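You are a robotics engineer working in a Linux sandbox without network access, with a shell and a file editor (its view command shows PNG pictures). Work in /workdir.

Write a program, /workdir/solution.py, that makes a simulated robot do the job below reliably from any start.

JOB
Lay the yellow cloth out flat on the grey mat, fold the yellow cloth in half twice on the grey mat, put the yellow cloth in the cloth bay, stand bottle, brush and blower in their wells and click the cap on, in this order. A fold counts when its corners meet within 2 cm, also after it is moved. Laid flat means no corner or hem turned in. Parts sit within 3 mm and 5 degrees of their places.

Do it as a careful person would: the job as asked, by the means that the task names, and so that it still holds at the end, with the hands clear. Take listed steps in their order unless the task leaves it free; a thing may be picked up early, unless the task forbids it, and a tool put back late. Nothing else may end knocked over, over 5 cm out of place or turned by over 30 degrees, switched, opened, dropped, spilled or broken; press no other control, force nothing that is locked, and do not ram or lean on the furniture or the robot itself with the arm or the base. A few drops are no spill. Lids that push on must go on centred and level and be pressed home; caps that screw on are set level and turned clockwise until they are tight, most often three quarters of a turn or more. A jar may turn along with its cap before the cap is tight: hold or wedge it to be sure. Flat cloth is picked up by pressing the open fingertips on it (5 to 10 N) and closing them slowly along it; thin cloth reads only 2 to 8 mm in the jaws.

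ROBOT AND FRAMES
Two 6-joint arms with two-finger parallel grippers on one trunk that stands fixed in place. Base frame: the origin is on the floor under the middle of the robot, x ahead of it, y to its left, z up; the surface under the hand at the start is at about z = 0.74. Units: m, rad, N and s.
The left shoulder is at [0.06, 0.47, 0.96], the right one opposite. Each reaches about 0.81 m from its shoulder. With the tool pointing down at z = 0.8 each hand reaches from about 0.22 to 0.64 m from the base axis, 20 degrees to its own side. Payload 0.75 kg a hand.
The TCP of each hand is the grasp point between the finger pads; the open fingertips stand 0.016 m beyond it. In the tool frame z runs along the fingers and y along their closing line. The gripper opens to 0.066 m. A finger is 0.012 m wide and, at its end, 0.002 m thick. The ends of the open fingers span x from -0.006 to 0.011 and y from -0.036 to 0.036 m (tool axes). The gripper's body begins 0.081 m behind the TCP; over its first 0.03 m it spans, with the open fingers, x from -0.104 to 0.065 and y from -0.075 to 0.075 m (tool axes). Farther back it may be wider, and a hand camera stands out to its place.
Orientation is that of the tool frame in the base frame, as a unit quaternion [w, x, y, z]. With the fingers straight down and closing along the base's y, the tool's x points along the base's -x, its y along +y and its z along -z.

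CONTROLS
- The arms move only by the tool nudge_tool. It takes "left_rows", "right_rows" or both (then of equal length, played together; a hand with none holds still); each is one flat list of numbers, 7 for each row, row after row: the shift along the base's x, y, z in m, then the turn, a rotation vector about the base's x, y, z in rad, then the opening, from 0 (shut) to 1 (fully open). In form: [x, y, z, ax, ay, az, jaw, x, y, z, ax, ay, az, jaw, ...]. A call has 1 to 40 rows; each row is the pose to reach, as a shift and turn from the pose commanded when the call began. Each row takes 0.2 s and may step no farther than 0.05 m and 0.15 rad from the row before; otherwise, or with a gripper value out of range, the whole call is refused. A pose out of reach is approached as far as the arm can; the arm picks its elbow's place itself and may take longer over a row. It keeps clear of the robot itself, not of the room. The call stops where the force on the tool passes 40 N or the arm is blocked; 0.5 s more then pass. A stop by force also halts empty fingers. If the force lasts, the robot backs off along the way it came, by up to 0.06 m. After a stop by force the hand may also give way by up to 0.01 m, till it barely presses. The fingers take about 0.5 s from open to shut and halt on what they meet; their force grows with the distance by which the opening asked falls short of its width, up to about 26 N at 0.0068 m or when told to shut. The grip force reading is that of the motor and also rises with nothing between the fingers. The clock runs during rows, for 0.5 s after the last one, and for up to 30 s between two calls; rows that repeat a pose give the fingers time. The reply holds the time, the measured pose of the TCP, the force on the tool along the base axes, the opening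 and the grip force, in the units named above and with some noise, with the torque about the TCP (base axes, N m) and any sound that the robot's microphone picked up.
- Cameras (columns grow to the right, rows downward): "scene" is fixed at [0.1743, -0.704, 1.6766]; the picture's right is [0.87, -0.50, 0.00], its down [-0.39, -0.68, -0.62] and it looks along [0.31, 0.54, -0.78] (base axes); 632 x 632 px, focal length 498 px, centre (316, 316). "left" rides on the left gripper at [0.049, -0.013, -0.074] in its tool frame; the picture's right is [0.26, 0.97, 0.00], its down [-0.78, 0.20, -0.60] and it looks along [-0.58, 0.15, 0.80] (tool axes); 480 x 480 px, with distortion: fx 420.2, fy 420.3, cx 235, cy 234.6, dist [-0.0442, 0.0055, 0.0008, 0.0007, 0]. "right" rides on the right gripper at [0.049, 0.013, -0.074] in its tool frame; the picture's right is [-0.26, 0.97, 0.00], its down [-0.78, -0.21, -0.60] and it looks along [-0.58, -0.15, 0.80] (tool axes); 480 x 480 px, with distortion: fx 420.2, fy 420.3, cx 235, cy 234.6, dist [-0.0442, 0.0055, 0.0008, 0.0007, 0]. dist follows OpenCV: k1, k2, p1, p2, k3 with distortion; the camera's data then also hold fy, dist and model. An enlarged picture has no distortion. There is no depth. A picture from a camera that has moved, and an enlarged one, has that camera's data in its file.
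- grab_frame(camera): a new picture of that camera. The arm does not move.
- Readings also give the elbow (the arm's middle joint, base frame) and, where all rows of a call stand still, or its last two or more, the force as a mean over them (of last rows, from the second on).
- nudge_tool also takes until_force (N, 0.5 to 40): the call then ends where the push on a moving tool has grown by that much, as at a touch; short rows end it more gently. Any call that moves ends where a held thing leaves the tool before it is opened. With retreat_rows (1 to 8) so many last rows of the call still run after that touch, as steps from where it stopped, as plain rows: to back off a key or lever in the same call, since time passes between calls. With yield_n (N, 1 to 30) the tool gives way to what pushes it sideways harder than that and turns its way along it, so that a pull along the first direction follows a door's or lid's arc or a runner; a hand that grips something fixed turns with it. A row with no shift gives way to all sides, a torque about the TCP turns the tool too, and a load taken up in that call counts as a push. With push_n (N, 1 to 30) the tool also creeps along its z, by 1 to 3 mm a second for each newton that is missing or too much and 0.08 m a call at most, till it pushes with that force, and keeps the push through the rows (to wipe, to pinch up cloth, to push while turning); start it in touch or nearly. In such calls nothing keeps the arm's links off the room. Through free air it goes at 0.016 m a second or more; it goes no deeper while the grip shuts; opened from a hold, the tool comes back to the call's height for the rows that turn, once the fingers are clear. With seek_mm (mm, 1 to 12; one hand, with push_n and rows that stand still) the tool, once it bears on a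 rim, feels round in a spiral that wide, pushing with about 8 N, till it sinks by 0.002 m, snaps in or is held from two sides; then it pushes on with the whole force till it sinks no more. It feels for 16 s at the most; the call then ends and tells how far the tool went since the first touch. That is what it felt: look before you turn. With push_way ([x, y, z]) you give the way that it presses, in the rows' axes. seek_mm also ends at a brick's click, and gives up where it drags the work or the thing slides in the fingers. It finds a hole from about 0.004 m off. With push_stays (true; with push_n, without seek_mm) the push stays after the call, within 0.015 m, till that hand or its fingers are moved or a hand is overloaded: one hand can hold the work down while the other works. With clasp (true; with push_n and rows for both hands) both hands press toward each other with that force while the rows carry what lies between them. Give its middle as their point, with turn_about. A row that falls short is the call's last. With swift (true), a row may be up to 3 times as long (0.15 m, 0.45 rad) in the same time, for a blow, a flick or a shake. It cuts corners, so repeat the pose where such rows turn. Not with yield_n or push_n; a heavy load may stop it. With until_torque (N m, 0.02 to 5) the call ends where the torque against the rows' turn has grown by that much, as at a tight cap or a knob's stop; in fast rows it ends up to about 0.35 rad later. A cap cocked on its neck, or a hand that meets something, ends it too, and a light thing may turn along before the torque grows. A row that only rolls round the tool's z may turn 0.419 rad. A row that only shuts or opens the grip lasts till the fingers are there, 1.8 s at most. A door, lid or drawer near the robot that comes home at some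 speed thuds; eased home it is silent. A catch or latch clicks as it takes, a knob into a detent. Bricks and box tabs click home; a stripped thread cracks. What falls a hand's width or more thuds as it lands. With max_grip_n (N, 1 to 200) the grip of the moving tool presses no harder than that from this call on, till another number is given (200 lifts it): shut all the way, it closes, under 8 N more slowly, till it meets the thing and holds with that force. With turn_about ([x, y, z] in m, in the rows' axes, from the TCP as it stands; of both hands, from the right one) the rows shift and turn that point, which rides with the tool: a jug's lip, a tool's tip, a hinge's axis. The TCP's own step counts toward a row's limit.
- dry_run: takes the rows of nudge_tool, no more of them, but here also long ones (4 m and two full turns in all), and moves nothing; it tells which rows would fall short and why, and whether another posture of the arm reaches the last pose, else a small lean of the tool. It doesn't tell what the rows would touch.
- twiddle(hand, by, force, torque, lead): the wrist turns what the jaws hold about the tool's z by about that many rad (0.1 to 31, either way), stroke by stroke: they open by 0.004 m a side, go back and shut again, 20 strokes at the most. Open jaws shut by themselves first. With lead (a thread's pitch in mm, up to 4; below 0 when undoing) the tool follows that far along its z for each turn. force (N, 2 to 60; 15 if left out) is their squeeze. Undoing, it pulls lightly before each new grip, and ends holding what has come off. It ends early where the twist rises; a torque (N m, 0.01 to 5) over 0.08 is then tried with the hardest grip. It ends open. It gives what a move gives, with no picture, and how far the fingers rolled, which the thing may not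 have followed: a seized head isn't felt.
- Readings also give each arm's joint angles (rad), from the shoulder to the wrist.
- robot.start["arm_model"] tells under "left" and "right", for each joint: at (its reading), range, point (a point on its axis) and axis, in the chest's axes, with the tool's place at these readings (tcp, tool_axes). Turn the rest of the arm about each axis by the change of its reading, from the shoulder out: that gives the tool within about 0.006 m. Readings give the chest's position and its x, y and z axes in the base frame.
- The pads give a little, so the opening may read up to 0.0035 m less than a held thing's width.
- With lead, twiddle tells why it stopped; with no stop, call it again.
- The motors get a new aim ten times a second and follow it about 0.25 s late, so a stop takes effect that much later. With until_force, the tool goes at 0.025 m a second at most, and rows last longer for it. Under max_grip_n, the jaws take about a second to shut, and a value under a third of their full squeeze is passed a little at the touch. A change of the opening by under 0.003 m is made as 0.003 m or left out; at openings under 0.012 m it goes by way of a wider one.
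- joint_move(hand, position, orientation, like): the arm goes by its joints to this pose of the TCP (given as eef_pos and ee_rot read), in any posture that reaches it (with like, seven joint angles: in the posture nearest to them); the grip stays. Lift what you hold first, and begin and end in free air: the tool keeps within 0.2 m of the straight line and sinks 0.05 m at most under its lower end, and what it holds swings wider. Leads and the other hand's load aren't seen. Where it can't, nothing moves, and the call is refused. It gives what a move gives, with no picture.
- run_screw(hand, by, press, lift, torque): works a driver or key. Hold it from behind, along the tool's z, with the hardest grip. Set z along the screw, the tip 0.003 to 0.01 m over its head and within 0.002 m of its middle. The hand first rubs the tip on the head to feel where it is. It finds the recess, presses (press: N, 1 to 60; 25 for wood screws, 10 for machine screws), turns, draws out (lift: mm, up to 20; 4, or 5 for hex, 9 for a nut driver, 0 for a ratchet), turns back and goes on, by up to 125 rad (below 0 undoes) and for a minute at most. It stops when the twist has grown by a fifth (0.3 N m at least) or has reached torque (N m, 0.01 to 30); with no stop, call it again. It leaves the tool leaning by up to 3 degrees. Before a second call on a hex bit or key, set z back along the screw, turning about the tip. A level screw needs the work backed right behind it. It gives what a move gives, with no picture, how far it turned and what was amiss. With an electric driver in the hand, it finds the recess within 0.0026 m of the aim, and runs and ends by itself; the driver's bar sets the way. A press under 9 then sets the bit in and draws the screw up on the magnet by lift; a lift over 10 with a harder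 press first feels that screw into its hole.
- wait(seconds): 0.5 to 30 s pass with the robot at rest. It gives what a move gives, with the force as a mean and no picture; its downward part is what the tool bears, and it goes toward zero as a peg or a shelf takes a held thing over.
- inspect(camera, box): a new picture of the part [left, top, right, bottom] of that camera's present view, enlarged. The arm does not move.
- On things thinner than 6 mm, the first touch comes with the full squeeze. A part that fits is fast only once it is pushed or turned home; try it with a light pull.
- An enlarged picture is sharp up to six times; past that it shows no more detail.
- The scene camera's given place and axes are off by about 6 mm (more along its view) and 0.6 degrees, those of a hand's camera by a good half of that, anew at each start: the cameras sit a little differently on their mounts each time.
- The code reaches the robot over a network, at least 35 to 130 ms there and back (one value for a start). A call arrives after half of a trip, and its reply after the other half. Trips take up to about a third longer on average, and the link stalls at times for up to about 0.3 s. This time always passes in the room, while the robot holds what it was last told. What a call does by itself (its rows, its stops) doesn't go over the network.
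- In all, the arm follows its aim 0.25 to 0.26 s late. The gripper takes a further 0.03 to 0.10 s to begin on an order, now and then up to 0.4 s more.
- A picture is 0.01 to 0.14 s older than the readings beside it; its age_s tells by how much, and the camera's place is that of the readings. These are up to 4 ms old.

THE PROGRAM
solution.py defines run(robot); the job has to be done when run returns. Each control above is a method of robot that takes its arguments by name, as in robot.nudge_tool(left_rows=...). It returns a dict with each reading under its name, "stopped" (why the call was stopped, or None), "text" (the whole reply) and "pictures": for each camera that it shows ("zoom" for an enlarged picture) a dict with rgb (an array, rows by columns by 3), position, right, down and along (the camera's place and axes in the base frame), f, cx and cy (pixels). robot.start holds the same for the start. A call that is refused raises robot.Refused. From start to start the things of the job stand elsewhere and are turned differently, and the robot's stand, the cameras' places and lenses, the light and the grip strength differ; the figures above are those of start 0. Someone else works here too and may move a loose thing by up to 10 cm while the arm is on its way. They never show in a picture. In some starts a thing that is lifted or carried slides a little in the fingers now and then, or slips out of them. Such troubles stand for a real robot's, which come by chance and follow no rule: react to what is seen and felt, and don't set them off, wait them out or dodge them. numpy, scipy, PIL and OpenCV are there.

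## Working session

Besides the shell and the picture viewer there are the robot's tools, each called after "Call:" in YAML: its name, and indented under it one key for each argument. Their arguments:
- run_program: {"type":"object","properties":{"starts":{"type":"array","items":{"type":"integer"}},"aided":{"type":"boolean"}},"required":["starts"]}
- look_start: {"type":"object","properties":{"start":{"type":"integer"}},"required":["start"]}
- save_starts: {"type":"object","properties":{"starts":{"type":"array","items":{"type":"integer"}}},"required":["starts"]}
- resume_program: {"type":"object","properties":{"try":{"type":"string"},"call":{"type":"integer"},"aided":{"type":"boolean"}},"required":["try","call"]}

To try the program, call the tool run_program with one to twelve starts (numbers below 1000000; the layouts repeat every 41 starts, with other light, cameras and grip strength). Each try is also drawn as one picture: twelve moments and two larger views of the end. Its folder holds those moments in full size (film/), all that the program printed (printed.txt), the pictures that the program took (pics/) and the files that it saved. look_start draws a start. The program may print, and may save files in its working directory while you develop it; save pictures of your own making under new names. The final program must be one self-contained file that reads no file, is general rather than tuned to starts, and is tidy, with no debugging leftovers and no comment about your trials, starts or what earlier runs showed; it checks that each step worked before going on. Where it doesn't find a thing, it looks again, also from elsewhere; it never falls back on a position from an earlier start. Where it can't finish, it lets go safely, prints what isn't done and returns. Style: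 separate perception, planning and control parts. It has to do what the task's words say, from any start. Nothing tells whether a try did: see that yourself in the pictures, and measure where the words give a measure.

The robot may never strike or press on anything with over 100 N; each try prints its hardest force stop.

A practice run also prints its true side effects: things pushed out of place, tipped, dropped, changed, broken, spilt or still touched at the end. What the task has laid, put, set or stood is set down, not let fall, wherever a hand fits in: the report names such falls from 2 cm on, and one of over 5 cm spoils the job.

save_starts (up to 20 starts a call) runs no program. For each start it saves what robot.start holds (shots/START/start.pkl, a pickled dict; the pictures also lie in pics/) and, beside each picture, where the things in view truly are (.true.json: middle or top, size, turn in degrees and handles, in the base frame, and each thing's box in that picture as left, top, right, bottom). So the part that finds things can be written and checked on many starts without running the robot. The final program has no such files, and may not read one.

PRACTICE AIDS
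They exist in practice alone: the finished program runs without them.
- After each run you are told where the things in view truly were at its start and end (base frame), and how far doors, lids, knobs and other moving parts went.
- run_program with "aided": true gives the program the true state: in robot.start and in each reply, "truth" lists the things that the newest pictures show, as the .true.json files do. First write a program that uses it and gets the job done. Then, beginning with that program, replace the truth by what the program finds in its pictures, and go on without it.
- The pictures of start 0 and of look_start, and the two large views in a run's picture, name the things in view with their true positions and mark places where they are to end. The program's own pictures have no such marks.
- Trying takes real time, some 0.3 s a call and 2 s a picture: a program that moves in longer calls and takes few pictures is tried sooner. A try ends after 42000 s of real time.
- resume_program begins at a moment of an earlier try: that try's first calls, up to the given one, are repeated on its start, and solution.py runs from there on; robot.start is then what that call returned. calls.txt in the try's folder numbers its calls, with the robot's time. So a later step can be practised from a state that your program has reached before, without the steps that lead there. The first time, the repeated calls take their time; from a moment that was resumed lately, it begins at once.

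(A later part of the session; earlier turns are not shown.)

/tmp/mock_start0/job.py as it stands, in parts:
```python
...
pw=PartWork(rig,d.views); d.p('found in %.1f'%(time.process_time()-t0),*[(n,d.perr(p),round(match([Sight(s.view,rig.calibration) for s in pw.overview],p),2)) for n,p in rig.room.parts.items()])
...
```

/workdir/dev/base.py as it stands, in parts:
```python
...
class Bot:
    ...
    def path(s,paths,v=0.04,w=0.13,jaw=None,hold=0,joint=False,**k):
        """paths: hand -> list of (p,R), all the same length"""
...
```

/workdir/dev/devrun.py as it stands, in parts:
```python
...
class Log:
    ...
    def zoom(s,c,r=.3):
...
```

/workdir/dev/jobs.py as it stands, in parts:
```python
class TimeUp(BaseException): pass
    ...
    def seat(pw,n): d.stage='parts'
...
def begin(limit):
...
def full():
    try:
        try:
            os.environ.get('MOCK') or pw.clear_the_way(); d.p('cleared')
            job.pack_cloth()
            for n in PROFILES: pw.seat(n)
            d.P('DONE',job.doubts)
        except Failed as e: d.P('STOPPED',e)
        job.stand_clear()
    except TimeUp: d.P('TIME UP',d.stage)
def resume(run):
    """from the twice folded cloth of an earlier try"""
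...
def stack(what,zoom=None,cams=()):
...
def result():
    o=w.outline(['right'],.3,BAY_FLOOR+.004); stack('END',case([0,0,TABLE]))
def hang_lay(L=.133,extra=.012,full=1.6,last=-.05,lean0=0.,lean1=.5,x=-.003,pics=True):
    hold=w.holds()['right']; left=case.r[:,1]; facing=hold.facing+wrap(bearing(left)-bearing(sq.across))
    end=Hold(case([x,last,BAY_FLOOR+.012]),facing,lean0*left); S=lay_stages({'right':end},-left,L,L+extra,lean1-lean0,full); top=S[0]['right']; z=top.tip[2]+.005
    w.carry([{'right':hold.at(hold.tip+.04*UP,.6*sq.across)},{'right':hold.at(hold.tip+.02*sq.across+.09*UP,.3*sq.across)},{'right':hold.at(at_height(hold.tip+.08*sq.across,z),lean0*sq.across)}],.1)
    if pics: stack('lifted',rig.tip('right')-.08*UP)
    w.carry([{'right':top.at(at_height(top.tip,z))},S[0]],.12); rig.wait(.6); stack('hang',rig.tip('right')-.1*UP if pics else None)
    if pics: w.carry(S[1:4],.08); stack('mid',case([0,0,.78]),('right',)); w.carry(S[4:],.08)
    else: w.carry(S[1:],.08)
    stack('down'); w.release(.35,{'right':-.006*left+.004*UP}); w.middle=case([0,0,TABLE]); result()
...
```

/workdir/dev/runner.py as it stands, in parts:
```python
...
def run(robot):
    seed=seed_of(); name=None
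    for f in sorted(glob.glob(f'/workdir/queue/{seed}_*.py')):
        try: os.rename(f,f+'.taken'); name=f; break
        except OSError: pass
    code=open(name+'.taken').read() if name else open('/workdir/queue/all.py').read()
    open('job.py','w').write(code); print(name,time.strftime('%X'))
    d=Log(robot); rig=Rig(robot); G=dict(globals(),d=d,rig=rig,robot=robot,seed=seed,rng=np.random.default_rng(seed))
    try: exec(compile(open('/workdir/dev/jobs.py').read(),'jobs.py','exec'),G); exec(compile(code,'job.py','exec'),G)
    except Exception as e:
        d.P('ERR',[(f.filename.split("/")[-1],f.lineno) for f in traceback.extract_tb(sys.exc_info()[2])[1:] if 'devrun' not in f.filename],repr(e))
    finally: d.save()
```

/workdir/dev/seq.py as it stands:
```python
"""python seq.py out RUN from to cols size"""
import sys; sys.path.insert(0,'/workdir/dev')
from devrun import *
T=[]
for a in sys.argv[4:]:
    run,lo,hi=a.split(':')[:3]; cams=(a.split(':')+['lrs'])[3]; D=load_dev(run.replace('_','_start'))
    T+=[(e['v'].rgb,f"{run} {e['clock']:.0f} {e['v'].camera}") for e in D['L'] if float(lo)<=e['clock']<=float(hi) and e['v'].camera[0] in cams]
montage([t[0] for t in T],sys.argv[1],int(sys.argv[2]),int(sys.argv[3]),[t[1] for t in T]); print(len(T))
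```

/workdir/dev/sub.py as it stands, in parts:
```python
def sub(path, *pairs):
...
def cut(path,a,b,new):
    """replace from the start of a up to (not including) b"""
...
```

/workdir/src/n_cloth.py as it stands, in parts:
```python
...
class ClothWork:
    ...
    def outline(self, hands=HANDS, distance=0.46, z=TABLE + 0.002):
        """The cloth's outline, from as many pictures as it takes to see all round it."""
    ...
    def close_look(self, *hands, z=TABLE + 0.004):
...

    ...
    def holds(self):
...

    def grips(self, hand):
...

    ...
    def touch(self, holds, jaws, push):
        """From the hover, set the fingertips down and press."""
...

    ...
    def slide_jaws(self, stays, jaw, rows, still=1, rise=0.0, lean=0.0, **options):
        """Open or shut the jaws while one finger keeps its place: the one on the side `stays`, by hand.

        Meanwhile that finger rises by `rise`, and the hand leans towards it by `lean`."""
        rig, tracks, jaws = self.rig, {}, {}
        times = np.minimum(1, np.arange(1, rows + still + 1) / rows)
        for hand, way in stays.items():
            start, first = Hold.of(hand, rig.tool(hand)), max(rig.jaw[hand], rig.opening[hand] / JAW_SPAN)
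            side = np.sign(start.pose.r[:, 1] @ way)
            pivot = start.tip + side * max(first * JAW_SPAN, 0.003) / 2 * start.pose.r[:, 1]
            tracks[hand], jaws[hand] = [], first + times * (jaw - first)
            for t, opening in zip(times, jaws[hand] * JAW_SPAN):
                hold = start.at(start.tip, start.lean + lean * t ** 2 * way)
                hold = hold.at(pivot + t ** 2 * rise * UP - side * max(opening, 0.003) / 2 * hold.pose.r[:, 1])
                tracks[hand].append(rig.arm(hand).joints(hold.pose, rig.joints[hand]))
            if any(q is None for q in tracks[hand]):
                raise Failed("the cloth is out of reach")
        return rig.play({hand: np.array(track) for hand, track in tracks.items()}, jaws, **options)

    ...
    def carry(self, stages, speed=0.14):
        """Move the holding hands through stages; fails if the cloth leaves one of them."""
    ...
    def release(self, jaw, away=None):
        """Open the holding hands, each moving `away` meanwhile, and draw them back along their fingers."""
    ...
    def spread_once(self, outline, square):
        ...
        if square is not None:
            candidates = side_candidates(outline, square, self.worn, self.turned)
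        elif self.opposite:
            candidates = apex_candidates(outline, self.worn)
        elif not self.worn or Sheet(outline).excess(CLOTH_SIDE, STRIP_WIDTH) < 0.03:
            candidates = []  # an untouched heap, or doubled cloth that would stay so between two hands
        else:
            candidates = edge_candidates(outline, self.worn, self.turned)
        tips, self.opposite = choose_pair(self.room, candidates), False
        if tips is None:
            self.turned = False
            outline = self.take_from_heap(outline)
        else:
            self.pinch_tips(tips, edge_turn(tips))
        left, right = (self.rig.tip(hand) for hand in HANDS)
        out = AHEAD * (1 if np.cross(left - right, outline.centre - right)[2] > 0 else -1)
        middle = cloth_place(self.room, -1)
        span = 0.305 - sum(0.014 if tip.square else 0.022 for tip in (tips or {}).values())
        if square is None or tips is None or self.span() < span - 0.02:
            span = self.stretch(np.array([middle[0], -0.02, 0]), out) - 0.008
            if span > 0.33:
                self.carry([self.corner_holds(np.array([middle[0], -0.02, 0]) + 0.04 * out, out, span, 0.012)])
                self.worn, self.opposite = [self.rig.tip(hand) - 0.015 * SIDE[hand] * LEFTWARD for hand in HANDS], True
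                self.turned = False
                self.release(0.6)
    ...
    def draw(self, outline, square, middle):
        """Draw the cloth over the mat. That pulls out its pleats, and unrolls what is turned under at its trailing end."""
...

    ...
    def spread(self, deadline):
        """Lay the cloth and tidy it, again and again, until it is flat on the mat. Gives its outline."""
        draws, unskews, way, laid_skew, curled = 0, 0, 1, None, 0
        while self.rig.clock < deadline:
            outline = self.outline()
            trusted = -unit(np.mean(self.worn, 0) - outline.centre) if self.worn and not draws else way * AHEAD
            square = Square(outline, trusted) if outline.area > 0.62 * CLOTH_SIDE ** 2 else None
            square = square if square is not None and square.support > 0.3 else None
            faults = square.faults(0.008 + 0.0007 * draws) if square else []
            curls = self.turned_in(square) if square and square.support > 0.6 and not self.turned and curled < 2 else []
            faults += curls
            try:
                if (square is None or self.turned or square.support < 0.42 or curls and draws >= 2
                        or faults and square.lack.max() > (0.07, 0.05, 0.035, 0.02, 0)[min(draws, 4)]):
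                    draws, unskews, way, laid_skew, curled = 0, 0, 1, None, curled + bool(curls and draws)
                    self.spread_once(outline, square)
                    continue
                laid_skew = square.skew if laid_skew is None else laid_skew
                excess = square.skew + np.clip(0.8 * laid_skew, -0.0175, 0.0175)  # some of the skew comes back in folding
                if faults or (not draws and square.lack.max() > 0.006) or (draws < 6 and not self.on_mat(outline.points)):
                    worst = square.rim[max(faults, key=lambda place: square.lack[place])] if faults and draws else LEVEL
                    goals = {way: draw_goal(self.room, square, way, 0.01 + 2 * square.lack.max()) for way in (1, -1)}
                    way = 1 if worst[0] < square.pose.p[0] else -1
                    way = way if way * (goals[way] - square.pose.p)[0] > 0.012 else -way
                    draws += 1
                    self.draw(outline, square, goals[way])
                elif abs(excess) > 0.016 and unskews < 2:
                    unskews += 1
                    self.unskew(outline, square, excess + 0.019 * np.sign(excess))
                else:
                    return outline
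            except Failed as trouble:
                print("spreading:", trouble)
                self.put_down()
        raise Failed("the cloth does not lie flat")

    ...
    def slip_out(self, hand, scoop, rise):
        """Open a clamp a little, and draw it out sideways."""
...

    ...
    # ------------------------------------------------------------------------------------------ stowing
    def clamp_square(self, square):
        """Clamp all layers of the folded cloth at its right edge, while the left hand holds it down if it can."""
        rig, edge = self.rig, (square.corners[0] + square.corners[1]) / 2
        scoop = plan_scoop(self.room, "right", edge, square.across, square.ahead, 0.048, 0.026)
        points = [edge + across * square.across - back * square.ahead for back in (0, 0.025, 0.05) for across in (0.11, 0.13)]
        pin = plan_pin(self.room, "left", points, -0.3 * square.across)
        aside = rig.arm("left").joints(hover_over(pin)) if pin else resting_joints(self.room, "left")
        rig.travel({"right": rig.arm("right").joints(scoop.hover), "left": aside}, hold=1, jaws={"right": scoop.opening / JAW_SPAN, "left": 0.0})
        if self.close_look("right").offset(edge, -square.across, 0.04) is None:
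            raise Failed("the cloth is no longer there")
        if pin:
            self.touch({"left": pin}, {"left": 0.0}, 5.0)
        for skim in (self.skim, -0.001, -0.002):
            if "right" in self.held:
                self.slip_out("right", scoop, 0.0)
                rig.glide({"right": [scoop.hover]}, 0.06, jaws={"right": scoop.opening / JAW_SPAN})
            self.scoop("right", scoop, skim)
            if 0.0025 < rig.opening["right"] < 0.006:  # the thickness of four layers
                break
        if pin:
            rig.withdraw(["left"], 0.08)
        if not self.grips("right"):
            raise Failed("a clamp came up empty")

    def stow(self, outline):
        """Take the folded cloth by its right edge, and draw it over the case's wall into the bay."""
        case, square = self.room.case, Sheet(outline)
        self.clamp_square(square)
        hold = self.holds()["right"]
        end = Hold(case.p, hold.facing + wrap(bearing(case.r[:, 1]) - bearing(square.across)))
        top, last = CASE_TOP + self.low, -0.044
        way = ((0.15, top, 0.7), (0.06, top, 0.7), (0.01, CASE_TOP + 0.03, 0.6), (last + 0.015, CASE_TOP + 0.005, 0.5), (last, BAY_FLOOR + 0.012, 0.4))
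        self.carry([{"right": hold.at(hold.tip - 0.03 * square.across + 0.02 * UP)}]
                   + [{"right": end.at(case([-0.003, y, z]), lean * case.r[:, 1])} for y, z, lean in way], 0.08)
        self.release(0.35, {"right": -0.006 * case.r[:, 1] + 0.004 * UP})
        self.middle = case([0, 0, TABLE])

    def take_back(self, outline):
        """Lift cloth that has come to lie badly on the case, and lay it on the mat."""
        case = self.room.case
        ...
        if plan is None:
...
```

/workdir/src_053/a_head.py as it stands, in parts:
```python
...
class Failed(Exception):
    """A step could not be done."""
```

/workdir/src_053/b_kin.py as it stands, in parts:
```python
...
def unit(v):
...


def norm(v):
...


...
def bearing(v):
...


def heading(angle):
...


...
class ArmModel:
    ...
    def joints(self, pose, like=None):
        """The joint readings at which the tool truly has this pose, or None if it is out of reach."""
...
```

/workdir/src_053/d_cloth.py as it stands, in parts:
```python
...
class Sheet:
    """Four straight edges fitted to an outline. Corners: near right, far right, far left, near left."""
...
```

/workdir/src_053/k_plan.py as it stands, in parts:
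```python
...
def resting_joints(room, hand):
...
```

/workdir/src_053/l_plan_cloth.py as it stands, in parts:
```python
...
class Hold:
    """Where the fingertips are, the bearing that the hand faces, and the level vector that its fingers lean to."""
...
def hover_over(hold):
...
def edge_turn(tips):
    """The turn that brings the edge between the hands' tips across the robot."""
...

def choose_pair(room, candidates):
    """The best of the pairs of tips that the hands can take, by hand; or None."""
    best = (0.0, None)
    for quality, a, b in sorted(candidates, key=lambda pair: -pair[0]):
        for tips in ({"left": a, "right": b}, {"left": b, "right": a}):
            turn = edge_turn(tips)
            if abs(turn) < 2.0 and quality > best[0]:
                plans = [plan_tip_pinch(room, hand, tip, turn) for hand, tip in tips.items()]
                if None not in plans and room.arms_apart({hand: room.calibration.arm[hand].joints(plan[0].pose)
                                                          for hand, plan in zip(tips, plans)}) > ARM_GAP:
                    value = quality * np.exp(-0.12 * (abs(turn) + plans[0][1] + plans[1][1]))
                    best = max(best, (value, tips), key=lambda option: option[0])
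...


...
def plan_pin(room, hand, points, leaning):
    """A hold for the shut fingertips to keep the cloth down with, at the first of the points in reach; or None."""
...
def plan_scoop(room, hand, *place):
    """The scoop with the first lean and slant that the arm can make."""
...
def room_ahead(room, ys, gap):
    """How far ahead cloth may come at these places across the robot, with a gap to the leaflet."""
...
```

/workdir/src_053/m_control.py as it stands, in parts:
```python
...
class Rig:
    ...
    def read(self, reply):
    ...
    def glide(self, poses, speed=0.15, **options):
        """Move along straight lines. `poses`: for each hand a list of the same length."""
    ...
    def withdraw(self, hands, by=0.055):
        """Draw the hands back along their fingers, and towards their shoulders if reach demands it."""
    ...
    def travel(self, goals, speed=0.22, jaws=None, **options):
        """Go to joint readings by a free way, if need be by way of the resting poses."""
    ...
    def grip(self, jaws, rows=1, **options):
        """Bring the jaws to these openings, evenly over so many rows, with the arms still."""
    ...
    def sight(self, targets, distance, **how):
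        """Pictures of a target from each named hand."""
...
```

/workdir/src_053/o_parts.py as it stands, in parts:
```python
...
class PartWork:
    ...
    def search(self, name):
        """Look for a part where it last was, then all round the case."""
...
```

```bash
cd /workdir; python - <<'E'
import sys; sys.path.insert(0,'dev')
from sub import sub,cut
cut('src/n_cloth.py','    def clamp_square(self, square):','    def take_back(self',
'''    def clamp_square(self, square):
        """Clamp all layers of the folded cloth at its closed corner, while the left hand holds it down if it can."""
        rig, corner, inward = self.rig, square.corners[0], unit(square.ahead + square.across)
        points = [corner + across * square.across + ahead * square.ahead for ahead in (0.075, 0.05, 0.025) for across in (0.11, 0.13)]
        pin = plan_pin(self.room, "left", points, -0.3 * square.across)
        aside = rig.arm("left").joints(hover_over(pin)) if pin else resting_joints(self.room, "left")
        for look in (True, False):
            scoop = plan_scoop(self.room, "right", corner, inward, np.cross(inward, UP), 0.048, 0.034)
            if look:
                rig.travel({"right": rig.arm("right").joints(scoop.hover), "left": aside},
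                           hold=1, jaws={"right": scoop.opening / JAW_SPAN, "left": 0.0})
                seen = self.close_look("right").corner(corner, -square.ahead, -square.across)
                if seen is None:
                    raise Failed("the cloth is no longer there")
                corner = (corner + seen) / 2 if norm(seen - corner) < 0.012 else seen
        if pin:
            self.touch({"left": pin}, {"left": 0.0}, 5.0)
        for skim in (0.001, -0.001, -0.002):
            if "right" in self.held:
                self.slip_out("right", scoop, 0.0)
                rig.glide({"right": [scoop.hover]}, 0.06, jaws={"right": scoop.opening / JAW_SPAN})
            self.scoop("right", scoop, skim)
            if 0.0028 < rig.opening["right"] < 0.008:  # the thickness of four layers
                break
        if pin:
            rig.withdraw(["left"], 0.08)
        if not self.grips("right"):
            raise Failed("a clamp came up empty")

    def stow(self, outline):
        """Take the folded cloth by its closed corner, and draw it over the case's wall into the bay."""
        self.clamp_square(Sheet(outline))
        self.carry(stow_stages(self.room, self.holds()["right"]), 0.08)
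        self.release(0.35, {"right": 0.004 * UP - 0.006 * unit(self.holds()["right"].lean)})
        self.middle = self.room.case([0, 0, TABLE])

''')
open('src/l_plan_cloth.py','a').write('''

def stow_stages(room, hold):
    """Stages that draw the folded cloth, closed corner first, over the case's wall and turn it square in the bay.

    Its closed edges meet the wall at a slant and ride up on it, and its open edges trail."""
    case = room.case
    start, passed = case.inv()(hold.tip), (max(room.leaflet.p[1] - LEAFLET_HALF, case.p[1] + BAY_HALF), hold.tip[1] + 0.1)
    far = np.clip(room_ahead(room, passed, 0.125) - case.p[0], 0.02, 0.055)
    way = [(0.45 * start[0] + 0.55 * far, 0.7 * start[1] + 0.042, -0.015, 1.3, 0.8), (far, 0.37 * start[1] + 0.088, -0.005, 1.7, 0.8),
           (far, 0.14, 0.012, 1.6, 0.75), (0.5 * far + 0.025, 0.06, 0.012, 1.5, 0.7), (0.014, 0.005, 0.008, 1.0, 0.6), (-0.046, -0.044, -0.012, 0.8, 0.4)]
    yaw, roll = bearing(case.r[:, 0]), hold.facing - bearing(hold.lean)
    return [{"right": Hold(case([x, y, CASE_TOP + z]), yaw + azimuth + roll, lean * heading(yaw + azimuth))} for x, y, z, azimuth, lean in way]
''')
E
timeout 560 python dev/t_reach.py 0135 12 2>&1 | sed -e 's/.*f2/f2/' | cut -c1-250
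```

```text
f2 53/1.1 {'back': np.float64(0.0), 'share': 0.001} st 29/0.4 back 25/0.4
f2 53/0.9 {'back': np.float64(0.0), 'share': 0.001} st 29/0.3 back 25/0.3
f2 54/0.6 {'back': np.float64(0.0), 'share': 0.001} st 29/0.3 back 24/0.3
f2 54/0.9 {'back': np.float64(0.0), 'share': 0.001} st 29/0.3 back 24/0.2
f2 53/1.2 {'back': np.float64(0.0), 'share': 0.001} st 30/0.5 back 24/0.2
f2 54/0.8 {'back': np.float64(0.0), 'share': 0.001} st 30/0.3 back 24/0.2
f2 53/0.7 {'back': np.float64(0.0), 'share': 0.001} st 28/0.3 back 23/0.5
f2: the cloth is out of reach @['let_out', 'slip_out', 'slide_jaws']** {'back': np.float64(0.0), 'share': 0.001} st 29/0.4 back 23/0.3
```

```bash
cd /workdir; python - <<'E'
import sys; sys.path.insert(0,'dev')
from sub import sub,cut
sub('src/n_cloth.py',('''            if any(q is None for q in tracks[hand]):
                raise Failed("the cloth is out of reach")
''','''            if any(q is None for q in tracks[hand]):
                return rig.grip({hand: jaw for hand in stays}, rows, **options)
'''))
s=open('dev/jobs.py').read(); s=s[:s.index('def hang_lay')]; open('dev/jobs.py','w').write(s)
E
cat > queue/72_a.py <<'E'
resume('053_start72'); w.stow(o); stack('stowed'); result()
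for t in ([.075,-.075,0],): 
    rig.sight({'right':case(t)+TABLE*UP},.2,swing=-.9,tilt=.7)
E
```

```text
(no output)
```

Call:
resume_program:
  try: "053_start72"
  call: 278
  aided: true

```text
start 72: the program ran to its end; ended at 472 s after 26 calls; force stops 0; side effects: none; picture: runs/061_start72/film.png
truly, at the start (base frame, m): yellow cloth middle [0.53, 0.106, 0.759], its own corners [[0.414, 0.142, 0.749], [0.47, 0.065, 0.741], [0.617, 0.018, 0.744], [0.533, 0.207, 0.744]], 22% lying open; cloth bay top [0.473, -0.52, 0.752], turned -90.0 degrees; screen cleaner bottle middle [0.308, -0.429, 0.799], turned -64.0 degrees; red vent brush middle [0.333, -0.691, 0.75], turned -29.0 degrees; black dust blower middle [0.314, -0.6, 0.798], turned -56.0 degrees; blue spray cap middle [0.324, -0.526, 0.762], turned -151.0 degrees; cleaning board middle [0.467, -0.52, 0.744], turned -90.0 degrees; blue cleaning case middle [0.502, -0.52, 0.762], turned -90.0 degrees; leaflet middle [0.759, -0.146, 0.873], turned -82.0 degrees
truly, at the end (base frame, m): yellow cloth middle [0.477, -0.515, 0.757], its own corners [[0.552, -0.441, 0.756], [0.55, -0.432, 0.757], [0.547, -0.441, 0.766], [0.548, -0.439, 0.761]], 25% lying open; grey mat top [0.485, -0.17, 0.74], turned -90.0 degrees; cloth bay top [0.473, -0.521, 0.752], turned -90.0 degrees; screen cleaner bottle middle [0.331, -0.475, 0.799], turned -65.0 degrees; red vent brush middle [0.333, -0.691, 0.75], turned -29.0 degrees; black dust blower middle [0.314, -0.6, 0.798], turned -56.0 degrees; blue spray cap middle [0.324, -0.526, 0.762], turned -151.0 degrees; cleaning board middle [0.467, -0.52, 0.744], turned -90.0 degrees; blue cleaning case middle [0.502, -0.521, 0.762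], turned -90.0 degrees; white lead plug middle [0.596, -0.693, 0.752], turned 0.0 degrees; grey lead plug middle [0.583, -0.753, 0.752], turned -2.0 degrees; white lead middle [0.69, -0.693, 0.751]; blue lead plug middle [0.553, -0.808, 0.752], turned -4.0 degrees; lead board middle [0.69, -0.748, 0.744], turned -90.0 degrees; grey lead middle [0.69, -0.753, 0.751]; leaflet middle [0.759, -0.146, 0.873], turned -82.0 degrees
/workdir/queue/72_a.py 05:49:35
[463] stowed 13 [[77, 88, 17], [79, 79, 16], [74, 79, 26], [75, 81, 21]] tip [-66, -63, 76] 0.0237 0.25
[468] BAY max 13 [76, 82, 760] outline [-79, -80] [83, 88] excess 16 23
[468] END 13 [[77, 88, 17], [79, 79, 16], [74, 79, 26], [75, 81, 21]] tip [-61, -32, 195] 0.066 0.25
real 306
```

```bash
cd /workdir/dev; python seq.py /tmp/a.png 4 480 061_72:430:600:lrs; cat ../runs/061_start72/log.txt | cut -c1-250
```

```text
7
[13 450] scooped right [452, -132, 754] 0.0036 ([[584, -12, 744], [582, -7, 744], [578, -19, 753], [576, -5, 750]], 0.25)
[16 452] clamped square 0.0036 moved [[-3, 0, 0], [-4, 0, 0], [-4, 4, 0], [-3, 0, -1]]
[17 460] carried {'r': (2, 169, [431, -564, 766], 0.0036)} ([[554, -441, 757], [552, -432, 758], [548, -442, 766], [549, -440, 761]], 0.24)
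[19 463] released ([[554, -441, 756], [552, -432, 757], [549, -441, 766], [550, -439, 761]], 0.25)
[19 463] stowed 13 [[77, 88, 17], [79, 79, 16], [74, 79, 26], [75, 81, 21]] tip [-66, -63, 76] 0.0237 0.25
[23 468] outline area 0.25 ([[554, -441, 756], [552, -432, 757], [549, -441, 766], [550, -439, 761]], 0.25) [((0.95), 0, 150), ((1.0), 1, 1), ((1.0), 2, 151)]
[23 468]    sheet [152, 162, 159, 157] ragged 12 blunt [16, 2, 4, 1]
[23 468] BAY max 13 [76, 82, 760] outline [-79, -80] [83, 88] excess 16 23
[24 468] END 13 [[77, 88, 17], [79, 79, 16], [74, 79, 26], [75, 81, 21]] tip [-61, -32, 195] 0.066 0.25
```

View /tmp/a.png

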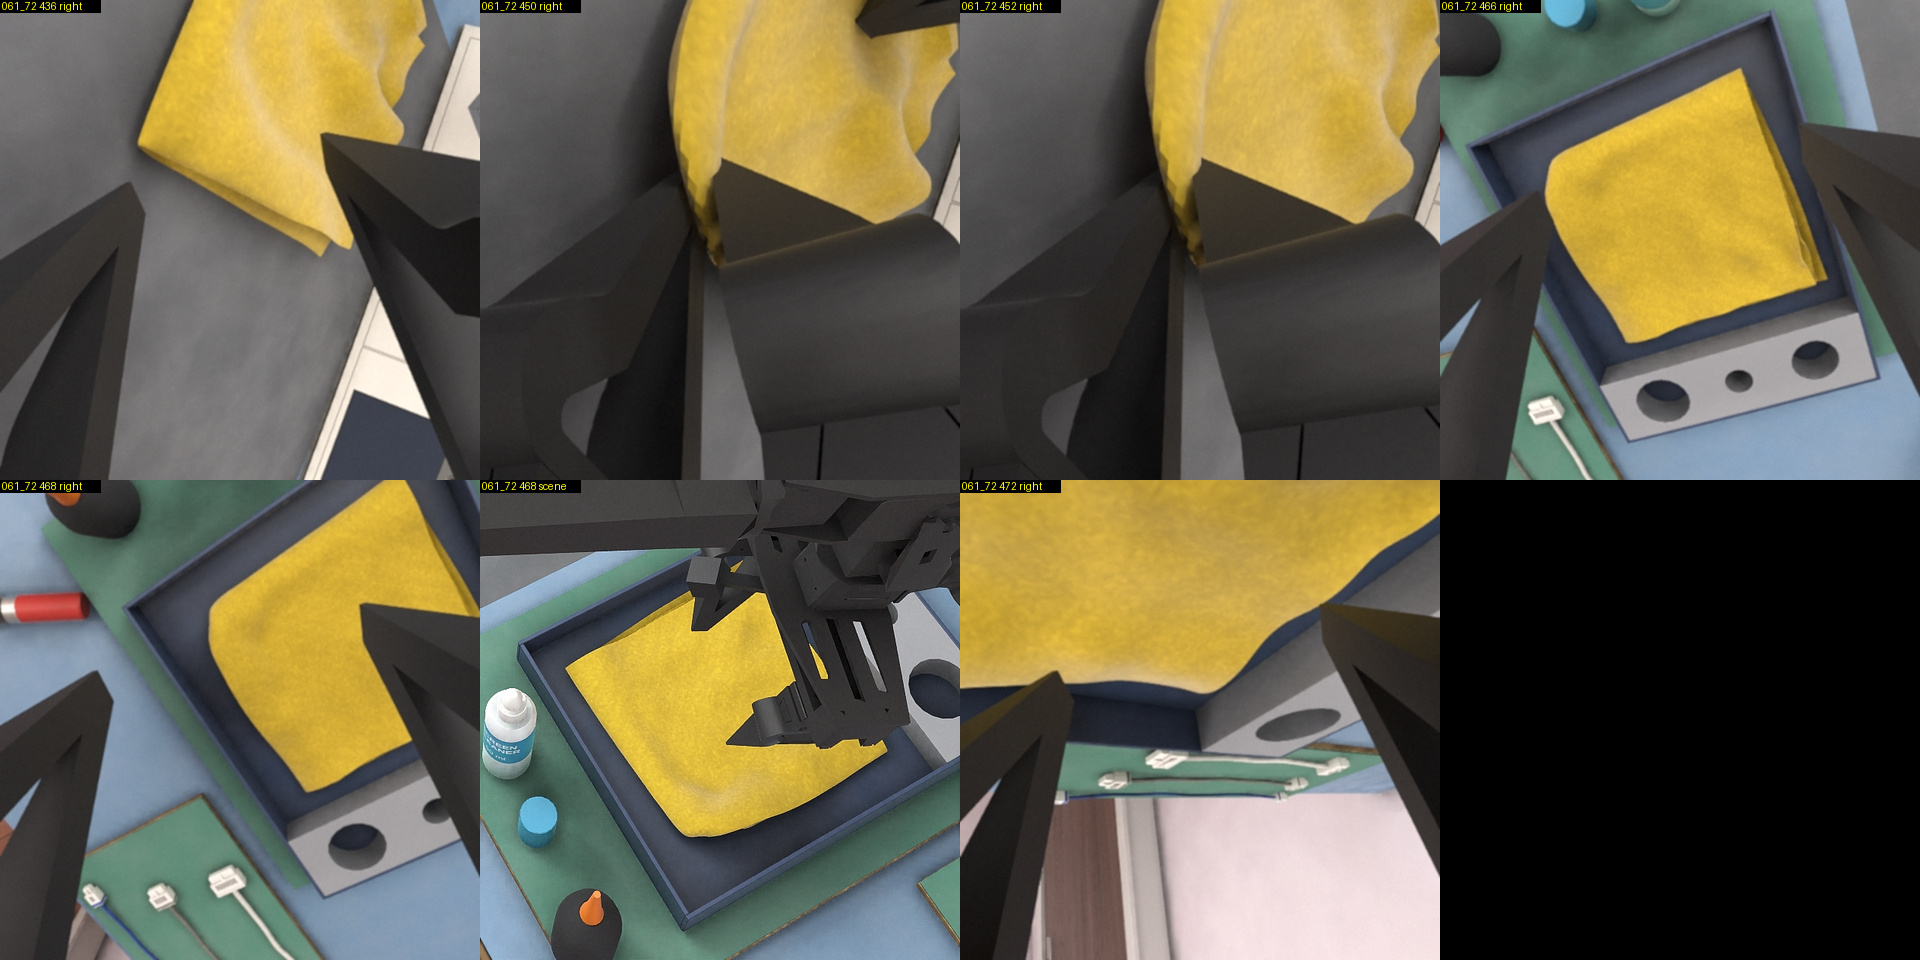

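```bash
cd /workdir; cat dev/story.py | cut -c1-200; for r in runs/053_*; do echo "== $r"; grep -E "ACT|square support|FLAT|spreading|raised|ears" $r/log.txt | sed -E 's/^\[[0-9]+ ([0-9]+)\]/\1/; s/ +square support/ S/; s/corners//; s/faults.*//; s/ACT //; s/spread_once.*flip.: ([01]).*away.: ([01]).*/LAY f\1 a\2/; s/ +ears (\[[^]]*\]).*/ E\1/; s/skew //; s/sides.*//' | awk '{$1=($2=="LAY"||$2=="FLAT"?$1:""); printf "%s |", $0}' | sed 's/  */ /g; s/, /,/g; s/| E\[\] //g'; echo; done
```

```text
import sys,re
for a in sys.argv[1:]:
    run=a.split(':')[0].replace('_','_start'); lo,hi=[float(x) for x in (a.split(':')+['0','9999'])[1:3]] if a.count(':')==2 else (0,9999)
    print('==',a); line=''
    for l in open(f'/workdir/runs/{run}/log.txt'):
        m=re.match(r'\[(\d+) (\d+)\] +(.*)',l)
        if not m or not lo<=float(m[2])<=hi: continue
        t,s=m[2],m[3]
        if s.startswith('pinched'): line+=' pinch '+' '.join('%s%s@%s/%.1f'%(h,c,dd,float(o)*1000) for h,c,dd,o in re.findall(r"'(\w)': \((\d), (\d+), \[.*?\], ([\d.]+)\)",s))
        elif s.startswith('stretched'): line+=' str '+s.split()[1]
        elif s.startswith('outline'):
            m2=re.match(r'outline area ([\d.]+) open ([\d.]+) sides (\[.*?\]) skew (\S+) z (\[.*?\])',s)
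            line+=f'\n {t}: A{m2[1]} sk{m2[4]} z{m2[5]}'.replace(', ',',') if m2 else f'\n {t}: A'+s.split()[2]
        elif s.startswith('square'): line+=' '+re.sub(r'square support ([\d.]+) skew (\S+) corners (\[.*?\]) faults (.*)',r'sup\1 q\2 \3 \4',s).replace(', ',',').replace(': ',':')
        elif s.startswith('true corners'): line+=' T'+str([int(b) for a_,b in re.findall(r'\((-?\d+), (\d+)\)',s)]).replace(' ','')
        elif s.startswith('ears'): line+=' E'+s[5:].replace("'",'').replace(', ',',')
        elif s.startswith(('F1','F2','BAY')): line+=' '+s.replace(', ',',')
        elif s.startswith('ACT'): line+=' => '+('lay'+(' FLIP' if "'flip': 1" in s else '' if 'flip' in s else ' (opposite)') if 'spread_once' in s else s[4:].split(' lean')[0])
        elif s.startswith(('spreading','STOP','FAILED')): line+=' !!'+s[:60]
    print(line[1:])
== runs/053_start48
163 LAY f1 a1 | S 0.36 -3.5 [10,29,50,68] |199 LAY f0 a0 | S 0.71 -4.0 [13,6,5,31] | draw [82,-1] | S 0.86 -1.5 [10,4,13,7] | draw [-60,-13] | S 0.92 -1.2 [4,2,15,2] | draw [-21,0] | S 0.91 -1.2 [4,2,16,3] | draw [95,3] | S 0.87 -1.7 [4,3,13,4] |336 LAY f1 a1 | S 0.81 2.0 [4,1,3,28] | carry raised Failed('the cloth slipped out') | spread_once raised Failed('the cloth slipped out') | S 0.63 1.0 [38,1,5,63] | draw [81,-1] | S 0.77 0.2 [5,3,4,51] |438 LAY f1 a1 | S 0.65 1.3 [8,11,76,5] |472 LAY f0 a0 | S 0.69 -2.8 [12,5,2,20] | draw [81,-7] | S 0.86 -1.0 [5,3,2,6] | un-3.1 | S 0.88 0.7 [3,1,3,2] |525 FLAT after 455 0.97 | check_fold raised Failed('the first fold is uneven') |
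== runs/053_start56
162 LAY f1 a1 |208 LAY f0 a0 |257 LAY f1 a1 | S 0.55 -1.0 [4,73,33,25] |308 LAY f0 a0 | S 0.58 0.5 [18,7,6,58] | draw [72,-21] | S 0.84 0.3 [5,6,4,17] | draw [-42,4] | S 0.88 -0.2 [5,2,4,15] | draw [44,0] | S 0.93 1.2 [3,4,5,14] | draw [-37,-3] | S 0.89 0.2 [4,3,5,14] |435 LAY f1 a1 | S 0.67 -0.8 [12,41,36,4] |471 LAY f0 a0 | S 0.61 -0.8 [29,4,11,21] | draw [55,14] | S 0.87 -1.2 [5,3,10,6] | un-2.9 | S 0.87 -0.2 [3,3,13,5] | draw [-35,-11] | S 0.87 -1.2 [3,4,9,4] | draw [43,1] | S 0.85 -1.0 [1,3,12,4] | draw [-34,-9] | S 0.89 -1.5 [3,4,10,3] | draw [40,0] | S 0.87 -1.3 [3,3,11,4] |
== runs/053_start57
 look_in_hand raised Failed('the bottle has slipped out') |210 LAY f1 a1 | S 0.72 -2.2 [7,21,37,5] |250 LAY f0 a0 | S 0.76 -2.0 [13,6,1,9] | draw [30,3] | S 0.92 -1.2 [7,1,1,3] | un-3.3 | S 0.92 1.5 [4,3,3,3] | draw [-29,-18] | S 0.96 0.7 [2,1,2,1] |335 FLAT after 218 0.98 | spread_once {'back': 0.0,'apart': 0.105,'share': 0.001} |
== runs/053_start58
 look_in_hand raised Failed('the bottle has slipped out') | look_in_hand raised Failed('the bottle has slipped out') |193 LAY f1 a1 | S 0.49 -5.0 [24,32,67,6] | spread_once raised Failed('the corner is no longer there') | S 0.46 -5.7 [22,39,68,8] |236 LAY f0 a0 | S 0.62 -0.0 [60,6,6,62] | draw [66,6] | S 0.91 -0.0 [23,6,4,1] | draw [-37,0] | S 0.90 -1.0 [19,7,3,1] | E[0] |331 LAY f1 a0 | S 0.65 -1.0 [38,6,17,34] |374 LAY f0 a1 | S 0.86 0.5 [19,6,25,5] | draw raised Failed("the cloth's are out of reach") | S 0.85 0.7 [21,8,25,4] | draw [-28,-35] | S 0.86 -0.8 [15,6,20,5] | draw [41,1] | S 0.88 -0.8 [13,6,19,3] | draw [-39,-3] | S 0.85 -1.5 [10,11,23,2] | E[0] |492 LAY f1 a1 | S 0.71 1.0 [5,22,27,16] |527 LAY f0 a0 | S 0.68 0.0 [16,4,5,46] | draw [47,-24] | S 0.89 -0.7 [6,6,4,8] |560 FLAT after 458 0.97 | check_fold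 raised Failed('the first fold is uneven') |
== runs/053_start59
184 LAY f1 a1 | S 0.74 -3.0 [5,11,12,8] |223 LAY f0 a0 | S 0.75 -3.5 [5,4,2,17] | draw [43,3] | S 0.94 -1.2 [4,1,3,5] | un-3.3 | S 0.93 0.2 [2,1,3,4] |270 FLAT after 192 0.99 | check_fold raised Failed('the second fold is uneven') |
== runs/053_start63
 spread_once raised Failed('the corner is no longer there') |234 LAY f1 a1 | S 0.65 -1.5 [12,30,39,5] |275 LAY f0 a0 | S 0.64 -0.5 [36,3,2,38] | draw [46,14] | S 0.89 -0.5 [8,1,2,5] |308 FLAT after 172 0.97 | check_fold raised Failed('the first fold is uneven') | check_fold raised Failed('the second fold is uneven') | clamp_square raised Failed("the cloth's edge is out of reach") | stow raised Failed("the cloth's edge is out of reach") | clamp_square raised Failed("the cloth's edge is out of reach") | stow raised Failed("the cloth's edge is out of reach") | check_fold raised Failed('the second fold is uneven') | clamp_square raised Failed("the cloth's edge is out of reach") | stow raised Failed("the cloth's edge is out of reach") | check_fold raised Failed('the second fold is uneven') | clamp_square raised Failed("the cloth's edge is out of reach") | stow raised Failed("the cloth's edge is out of reach") | spread_once raised Failed('no second corner is in reach') | spread_once raised Failed('no second corner is in reach') | spread_once {'back': 0.0,'apart': 0.097,'share': 0.001} |
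== runs/053_start65
131 LAY f1 a1 | S 0.83 -2.0 [7,4,1,5] |174 LAY f0 a0 | S 0.74 -0.7 [14,1,1,11] | draw [61,8] | S 0.90 -0.5 [7,1,4,3] | un-2.2 | S 0.87 0.5 [2,1,4,1] |223 FLAT after 191 0.99 | check_fold raised Failed('the second fold is uneven') |
== runs/053_start68
 pick raised Failed('the cap is no longer there') |235 LAY f1 a1 | S 0.69 -1.0 [10,1,74,6] |273 LAY f0 a0 | S 0.79 0.0 [4,1,34,4] | draw [32,8] | S 0.85 -0.2 [2,4,31,3] | draw [-35,-4] | S 0.86 -0.7 [0,1,31,2] | draw [40,1] | S 0.85 -0.2 [2,5,33,1] |385 LAY f1 a1 | S 0.71 0.3 [6,8,36,14] |426 LAY f0 a0 | S 0.78 -0.8 [7,1,2,8] | draw [37,-2] | S 0.91 -0.5 [1,2,0,2] | un-2.2 | S 0.91 0.2 [1,0,1,2] |487 FLAT after 346 0.98 | check_fold raised Failed('the second fold is uneven') |
== runs/053_start69
143 LAY f1 a1 | S 0.37 -2.0 [52,89,58,39] |191 LAY f0 a0 | S 0.55 -3.0 [30,6,30,60] | draw [88,-18] | S 0.59 -2.5 [29,6,26,57] |252 LAY f1 a0 | S 0.54 -1.2 [30,31,7,65] |303 LAY f0 a1 | S 0.69 -0.0 [6,26,1,33] | draw [-89,-11] | S 0.83 0.8 [4,19,4,32] | draw [70,-4] | S 0.84 1.2 [5,14,1,31] | E[16] |380 LAY f1 a1 | S 0.60 -1.0 [25,54,51,5] |419 LAY f0 a0 | S 0.63 0.2 [38,0,31,29] | draw [104,1] | S 0.73 0.0 [24,1,28,4] | draw [-67,-1] | S 0.80 -1.0 [20,3,30,4] | draw [73,-1] | S 0.79 0.0 [24,1,29,2] |528 LAY f1 a0 | S 0.66 0.2 [14,18,3,54] |567 LAY f0 a1 | S 0.62 0.0 [5,34,5,34] | draw [-86,-12] | S 0.77 0.5 [4,14,2,30] | draw [68,-1] |
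== runs/053_start72
151 LAY f1 a1 | S 0.59 -2.5 [16,26,56,6] | spread_once raised Failed('the corner is no longer there') | S 0.58 -2.2 [15,25,58,7] |195 LAY f0 a0 | S 0.79 -2.0 [7,6,5,22] | draw [40,-1] | S 0.82 -1.0 [4,3,1,11] | draw [-32,-6] | S 0.89 -0.7 [3,5,1,4] | draw [40,5] | S 0.85 -0.5 [3,3,1,4] | un-2.6 | S 0.85 0.2 [3,2,4,4] |309 FLAT after 244 0.99 | check_fold raised Failed('the second fold is uneven') |
== runs/053_start73
173 LAY f1 a1 | S 0.55 0.3 [17,8,42,7] |213 LAY f0 a0 | S 0.71 -2.5 [14,6,1,23] | draw [37,6] | S 0.91 -1.2 [6,2,1,8] | un-3.3 | S 0.93 1.5 [7,0,3,5] |270 FLAT after 202 0.97 |
== runs/053_start75
132 LAY f1 a1 | S 0.35 -4.8 [59,78,31,8] |170 LAY f0 a0 | S 0.72 -1.0 [20,7,2,14] | draw [81,8] | S 0.90 0.0 [11,5,0,5] | draw [-62,-3] | S 0.90 -1.5 [9,7,3,3] | E[0] |256 LAY f1 a0 | S 0.73 1.2 [49,1,3,41] |296 LAY f0 a1 | S 0.85 -0.8 [3,4,4,14] | draw [-68,-32] | S 0.93 0.2 [4,2,2,12] | E[48] | draw [69,-1] | S 0.91 1.5 [5,4,1,11] | E[48] |375 LAY f1 a1 | S 0.70 -1.2 [6,51,43,6] |409 LAY f0 a0 | S 0.69 -2.0 [12,5,11,18] | draw [75,-5] | S 0.89 0.0 [6,3,7,5] | un-2.1 | S 0.90 1.0 [4,0,6,3] |459 FLAT after 426 0.99 | check_fold raised Failed('the second fold is uneven') |
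```

```bash
cd /workdir; cat > dev/lays.py <<'E'
import re,glob,sys
from collections import Counter
C=Counter()
for f in sorted(glob.glob('/workdir/runs/0[4-9]*/log.txt')):
    b=f.split('/')[-2][:3]
    if b<sys.argv[1]: continue
    last=None; first=None
    for l in open(f):
        if 'ACT spread_once' in l or 'FLAT after' in l:
            if last and last[0]=='0': C[(b,'away' if last[1]=='1' else 'toward','FLAT' in l)]+=1
            m=re.search(r"'flip': (\d).*'away': (\d)",l); last=(m[1],m[2]) if m else None
for b in sorted({k[0] for k in C}): print(b,[(d,C[b,d,True],C[b,d,True]+C[b,d,False]) for d in ('toward','away')])
E
python dev/lays.py 047; python dev/story.py 053_69:130:620 053_58:230:500 | cut -c1-210
```

```text
049 [('toward', 0, 12), ('away', 1, 5)]
051 [('toward', 7, 9), ('away', 2, 3)]
052 [('toward', 9, 13), ('away', 2, 5)]
053 [('toward', 10, 18), ('away', 0, 3)]
== 053_69:130:620
str 195 => lay FLIP
 147: A0.66 sup0.37 q-2.0 [52,89,58,39] {0:52,16:89,32:58,48:39} T[87,116,164,64] pinch l2@57/0.1 r1@10/7.6 pinch l2@53/1.2 r1@10/7.6 => lay
 199: A0.81 sk-5.4 z[15,2,1,3] sup0.55 q-3.0 [30,6,30,60] {0:30,32:30,48:60,52:56} T[36,5,67,96] => draw [88, -18]
 220: A0.84 sk-4.6 z[18,2,1,3] sup0.59 q-2.5 [29,6,26,57] {0:29,32:26,48:57} T[37,5,65,102] pinch l3@17/6.8 r0@15/3.0 => lay FLIP
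 259: A0.82 sk12.3 z[39,1,1,4] sup0.54 q-1.2 [30,31,7,65] {0:30,16:31,48:65} T[24,61,5,78] pinch l2@24/2.7 r1@3/2.8 => lay
 307: A0.94 sk12.8 z[8,1,7,14] sup0.69 q-0.0 [6,26,1,33] {16:26,48:33} T[5,53,3,55] E[] [s112,,r80 s77,] => draw [-89, -11]
 333: A0.98 sk12.6 z[6,1,8,11] sup0.83 q0.8 [4,19,4,32] {16:19,48:32} T[4,41,3,55] E[] [l106 r100,l132 s-,r78 s78,] => draw [70, -4]
 355: A0.99 sk12.1 z[5,1,5,13] sup0.84 q1.2 [5,14,1,31] {16:14,48:31} T[4,36,3,55] E[16] [r100 s101,l103 s133,r86 s85,] pinch l3@17/2.1 r0@19/2.6 => lay FLIP
 383: A0.84 sk-13.3 z[16,4,28,3] sup0.60 q-1.0 [25,54,51,5] {0:25,16:54,32:51,24:50} T[36,81,123,3] pinch l2@20/3.1 r1@11/3.9 => lay
 424: A0.88 sk-10.3 z[17,10,1,3] sup0.63 q0.2 [38,0,31,29] {0:38,32:31,48:29,59:34} T[45,5,61,22] E[] [,l42 s88,,] => draw [104, 1]
 449: A0.97 sk-11.4 z[17,6,1,2] sup0.73 q0.0 [24,1,28,4] {0:24,32:28} T[34,4,60,3] E[] [,l70 s106,,l52] => draw [-67, -1]
 470: A0.98 sk-12.0 z[18,6,1,3] sup0.80 q-1.0 [20,3,30,4] {0:20,32:30} T[30,7,60,1] E[] [,l66 s108,,l72 r90] => draw [73, -1]
 495: A0.98 sk-11.8 z[18,6,1,3] sup0.79 q0.0 [24,1,29,2] {0:24,32:29} T[33,6,60,1] E[] [,l66 s104,,l68] pinch l3@24/3.4 r0@17/2.6 => lay FLIP
 534: A0.89 sk10.8 z[1,1,5,10] sup0.66 q0.2 [14,18,3,54] {0:14,16:18,48:54} T[9,39,5,53] pinch l2@18/3.0 r1@7/4.1 => lay
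 571: A0.92 sk10.6 z[1,1,5,10] sup0.62 q0.0 [5,34,5,34] {16:34,48:34,11:10} T[6,39,7,53] E[] [s53,,r70 s71,] => draw [-86, -12]
 597: A0.97 sk9.0 z[1,5,5,8] sup0.77 q0.5 [4,14,2,30] {16:14,48:30} T[4,19,3,50] E[] [r86,l122 s-,r73 s76,] => draw [68, -1]
== 053_58:230:500
=> lay
 244: A0.81 sk-5.1 z[1,2,7,17] sup0.62 q-0.0 [60,6,6,62] {0:60,48:62,43:8} T[77,5,10,57] E[] [,l92 s100,s115,] => draw [66, 6]
 270: A0.99 sk-5.7 z[1,1,5,7] sup0.91 q-0.0 [23,6,4,1] {0:23} T[39,5,7,2] E[] [,l95 s100,r117 s115,r74] => draw [-37, 0]
 292: A0.99 sk-6.1 z[1,2,6,3] sup0.90 q-1.0 [19,7,3,1] {0:19} T[35,7,7,4] E[0] [s133,l92 s103,s112,r86 s82] pinch l2@19/2.9 r3@3/1.6 => lay FLIP
 340: A0.86 sk-5.7 z[4,1,19,13] sup0.65 q-1.0 [38,6,17,34] {0:38,32:17,48:34,56:44} T[61,3,31,50] pinch l1@30/2.2 r0@11/2.9 => lay
 381: A0.98 sk-5.9 z[17,2,18,8] sup0.86 q0.5 [19,6,25,5] {0:19,32:25} T[15,4,39,1] E[] [l18 s126,l89 s37,,l90 s86] !!FAILED spread the cloth's corners are out of reach ['draw', 
 387: A0.98 sk-5.9 z[17,2,18,8] sup0.85 q0.7 [21,8,25,4] {0:21,32:25} T[16,3,40,2] E[] [,l90 r41 s37,,l86] => draw [-28, -35]
 413: A0.99 sk-5.8 z[17,1,18,8] sup0.86 q-0.8 [15,6,20,5] {0:15,32:20} T[11,5,35,2] E[] [r103 s130,l114 s59,,r87] => draw [41, 1]
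 435: A0.99 sk-5.8 z[17,1,18,8] sup0.88 q-0.8 [13,6,19,3] {0:13,32:19} T[11,3,33,2] E[] [s126,l127 s73,s120,r95 s92] => draw [-39, -3]
 461: A0.98 sk-6.5 z[17,1,18,4] sup0.85 q-1.5 [10,11,23,2] {32:23} T[6,7,37,3] E[0] [s132,l129 s72,,r94 s95] pinch l2@17/3.4 r3@29/3.4 => lay FLIP
 495: A0.90 sk1.8 z[3,21,20,1] sup0.71 q1.0 [5,22,27,16] {16:22,32:27,48:16,27:30} T[3,43,49,14]
```

```bash
cd /workdir; python - <<'E'
import sys; sys.path.insert(0,'dev')
from sub import sub,cut
sub('src/l_plan_cloth.py',('''def choose_pair(room, candidates):
    """The best of the pairs of tips that the hands can take, by hand; or None."""
''','''def leads_ahead(left, right, centre):
    """Whether the edge between two points is the cloth's far one, once it is turned across the robot."""
    return np.cross(left - right, centre - right)[2] > 0


def choose_pair(room, candidates, centre):
    """The best of the pairs of tips that the hands can take, by hand; or None. A near edge gives the longer lays."""
'''),('''        for tips in ({"left": a, "right": b}, {"left": b, "right": a}):
            turn = edge_turn(tips)
            if abs(turn) < 2.0 and quality > best[0]:
''','''        for tips in ({"left": a, "right": b}, {"left": b, "right": a}):
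            turn = edge_turn(tips)
            worth = quality * (0.62 if leads_ahead(tips["left"].point, tips["right"].point, centre) else 1)
            if abs(turn) < 2.0 and worth > best[0]:
'''),("value = quality * np.exp(-0.12","value = worth * np.exp(-0.12"))
sub('src/n_cloth.py',("choose_pair(self.room, candidates), False","choose_pair(self.room, candidates, outline.centre), False"),
('''        left, right = (self.rig.tip(hand) for hand in HANDS)
        out = AHEAD * (1 if np.cross(left - right, outline.centre - right)[2] > 0 else -1)
''','''        out = AHEAD if leads_ahead(self.rig.tip("left"), self.rig.tip("right"), outline.centre) else -AHEAD
'''),
('''        draws, unskews, way, laid_skew, curled = 0, 0, 1, None, 0
        while''','''        draws, unskews, way, laid_skew, curled, trailed = 0, 0, 1, None, 0, {}
        while'''),
('''            faults += curls
            try:
                if (square is None or self.turned or square.support < 0.42 or curls and draws >= 2
''','''            faults += curls
            stuck = square is not None and any(square.lack[place] > max(0.0125, 0.8 * lack) for place, lack in trailed.items())
            trailed = {}
            try:
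                if (square is None or self.turned or square.support < 0.42 or curls and draws >= 2 or stuck
'''),
('''                    self.draw(outline, square, goals[way])
''','''                    self.draw(outline, square, goals[way])
                    trailed = {place: square.lack[place] for place in ((0, 48) if way > 0 else (16, 32)) if place in faults}
'''))
sub('dev/jobs.py',("for n in PROFILES: pw.seat(n)\n","rig.sight({'right':rig.room.case([.13,0,.78])},.3); d.zoom(rig.room.case([0,0,.75]),.14)\n            for n in PROFILES: pw.seat(n)\n"))
E
cat > queue/all.py <<'E'
begin(640)
full()
E
rm -f queue/*.taken; timeout 500 python dev/mock.py 2 /workdir/solution.py 2>&1 | tail -5 | cut -c1-200; timeout 80 python dev/t_reach.py 0 0 | cut -c1-330; cp -r src src_062
```

```text
spreading: no second corner is in reach
spreading: no second corner is in reach
[641] TIME UP spread
real 33
sim 641 calls 416
(0.473, -0.47) (0.26, 0, 0) [0.451 0.47  0.445] flip 20/0.8 [0.612 0.068] lay 23/0.9 draw+ 14/0.3 un 11/0.2 un 13/0.3 [array([-0.01, -0.44]), array([0.13, 0.52])] f1 23/0.9 f2 53/1.1 {'back': np.float64(0.0), 'share': 0.001} st 29/0.4 back 25/0.4
```

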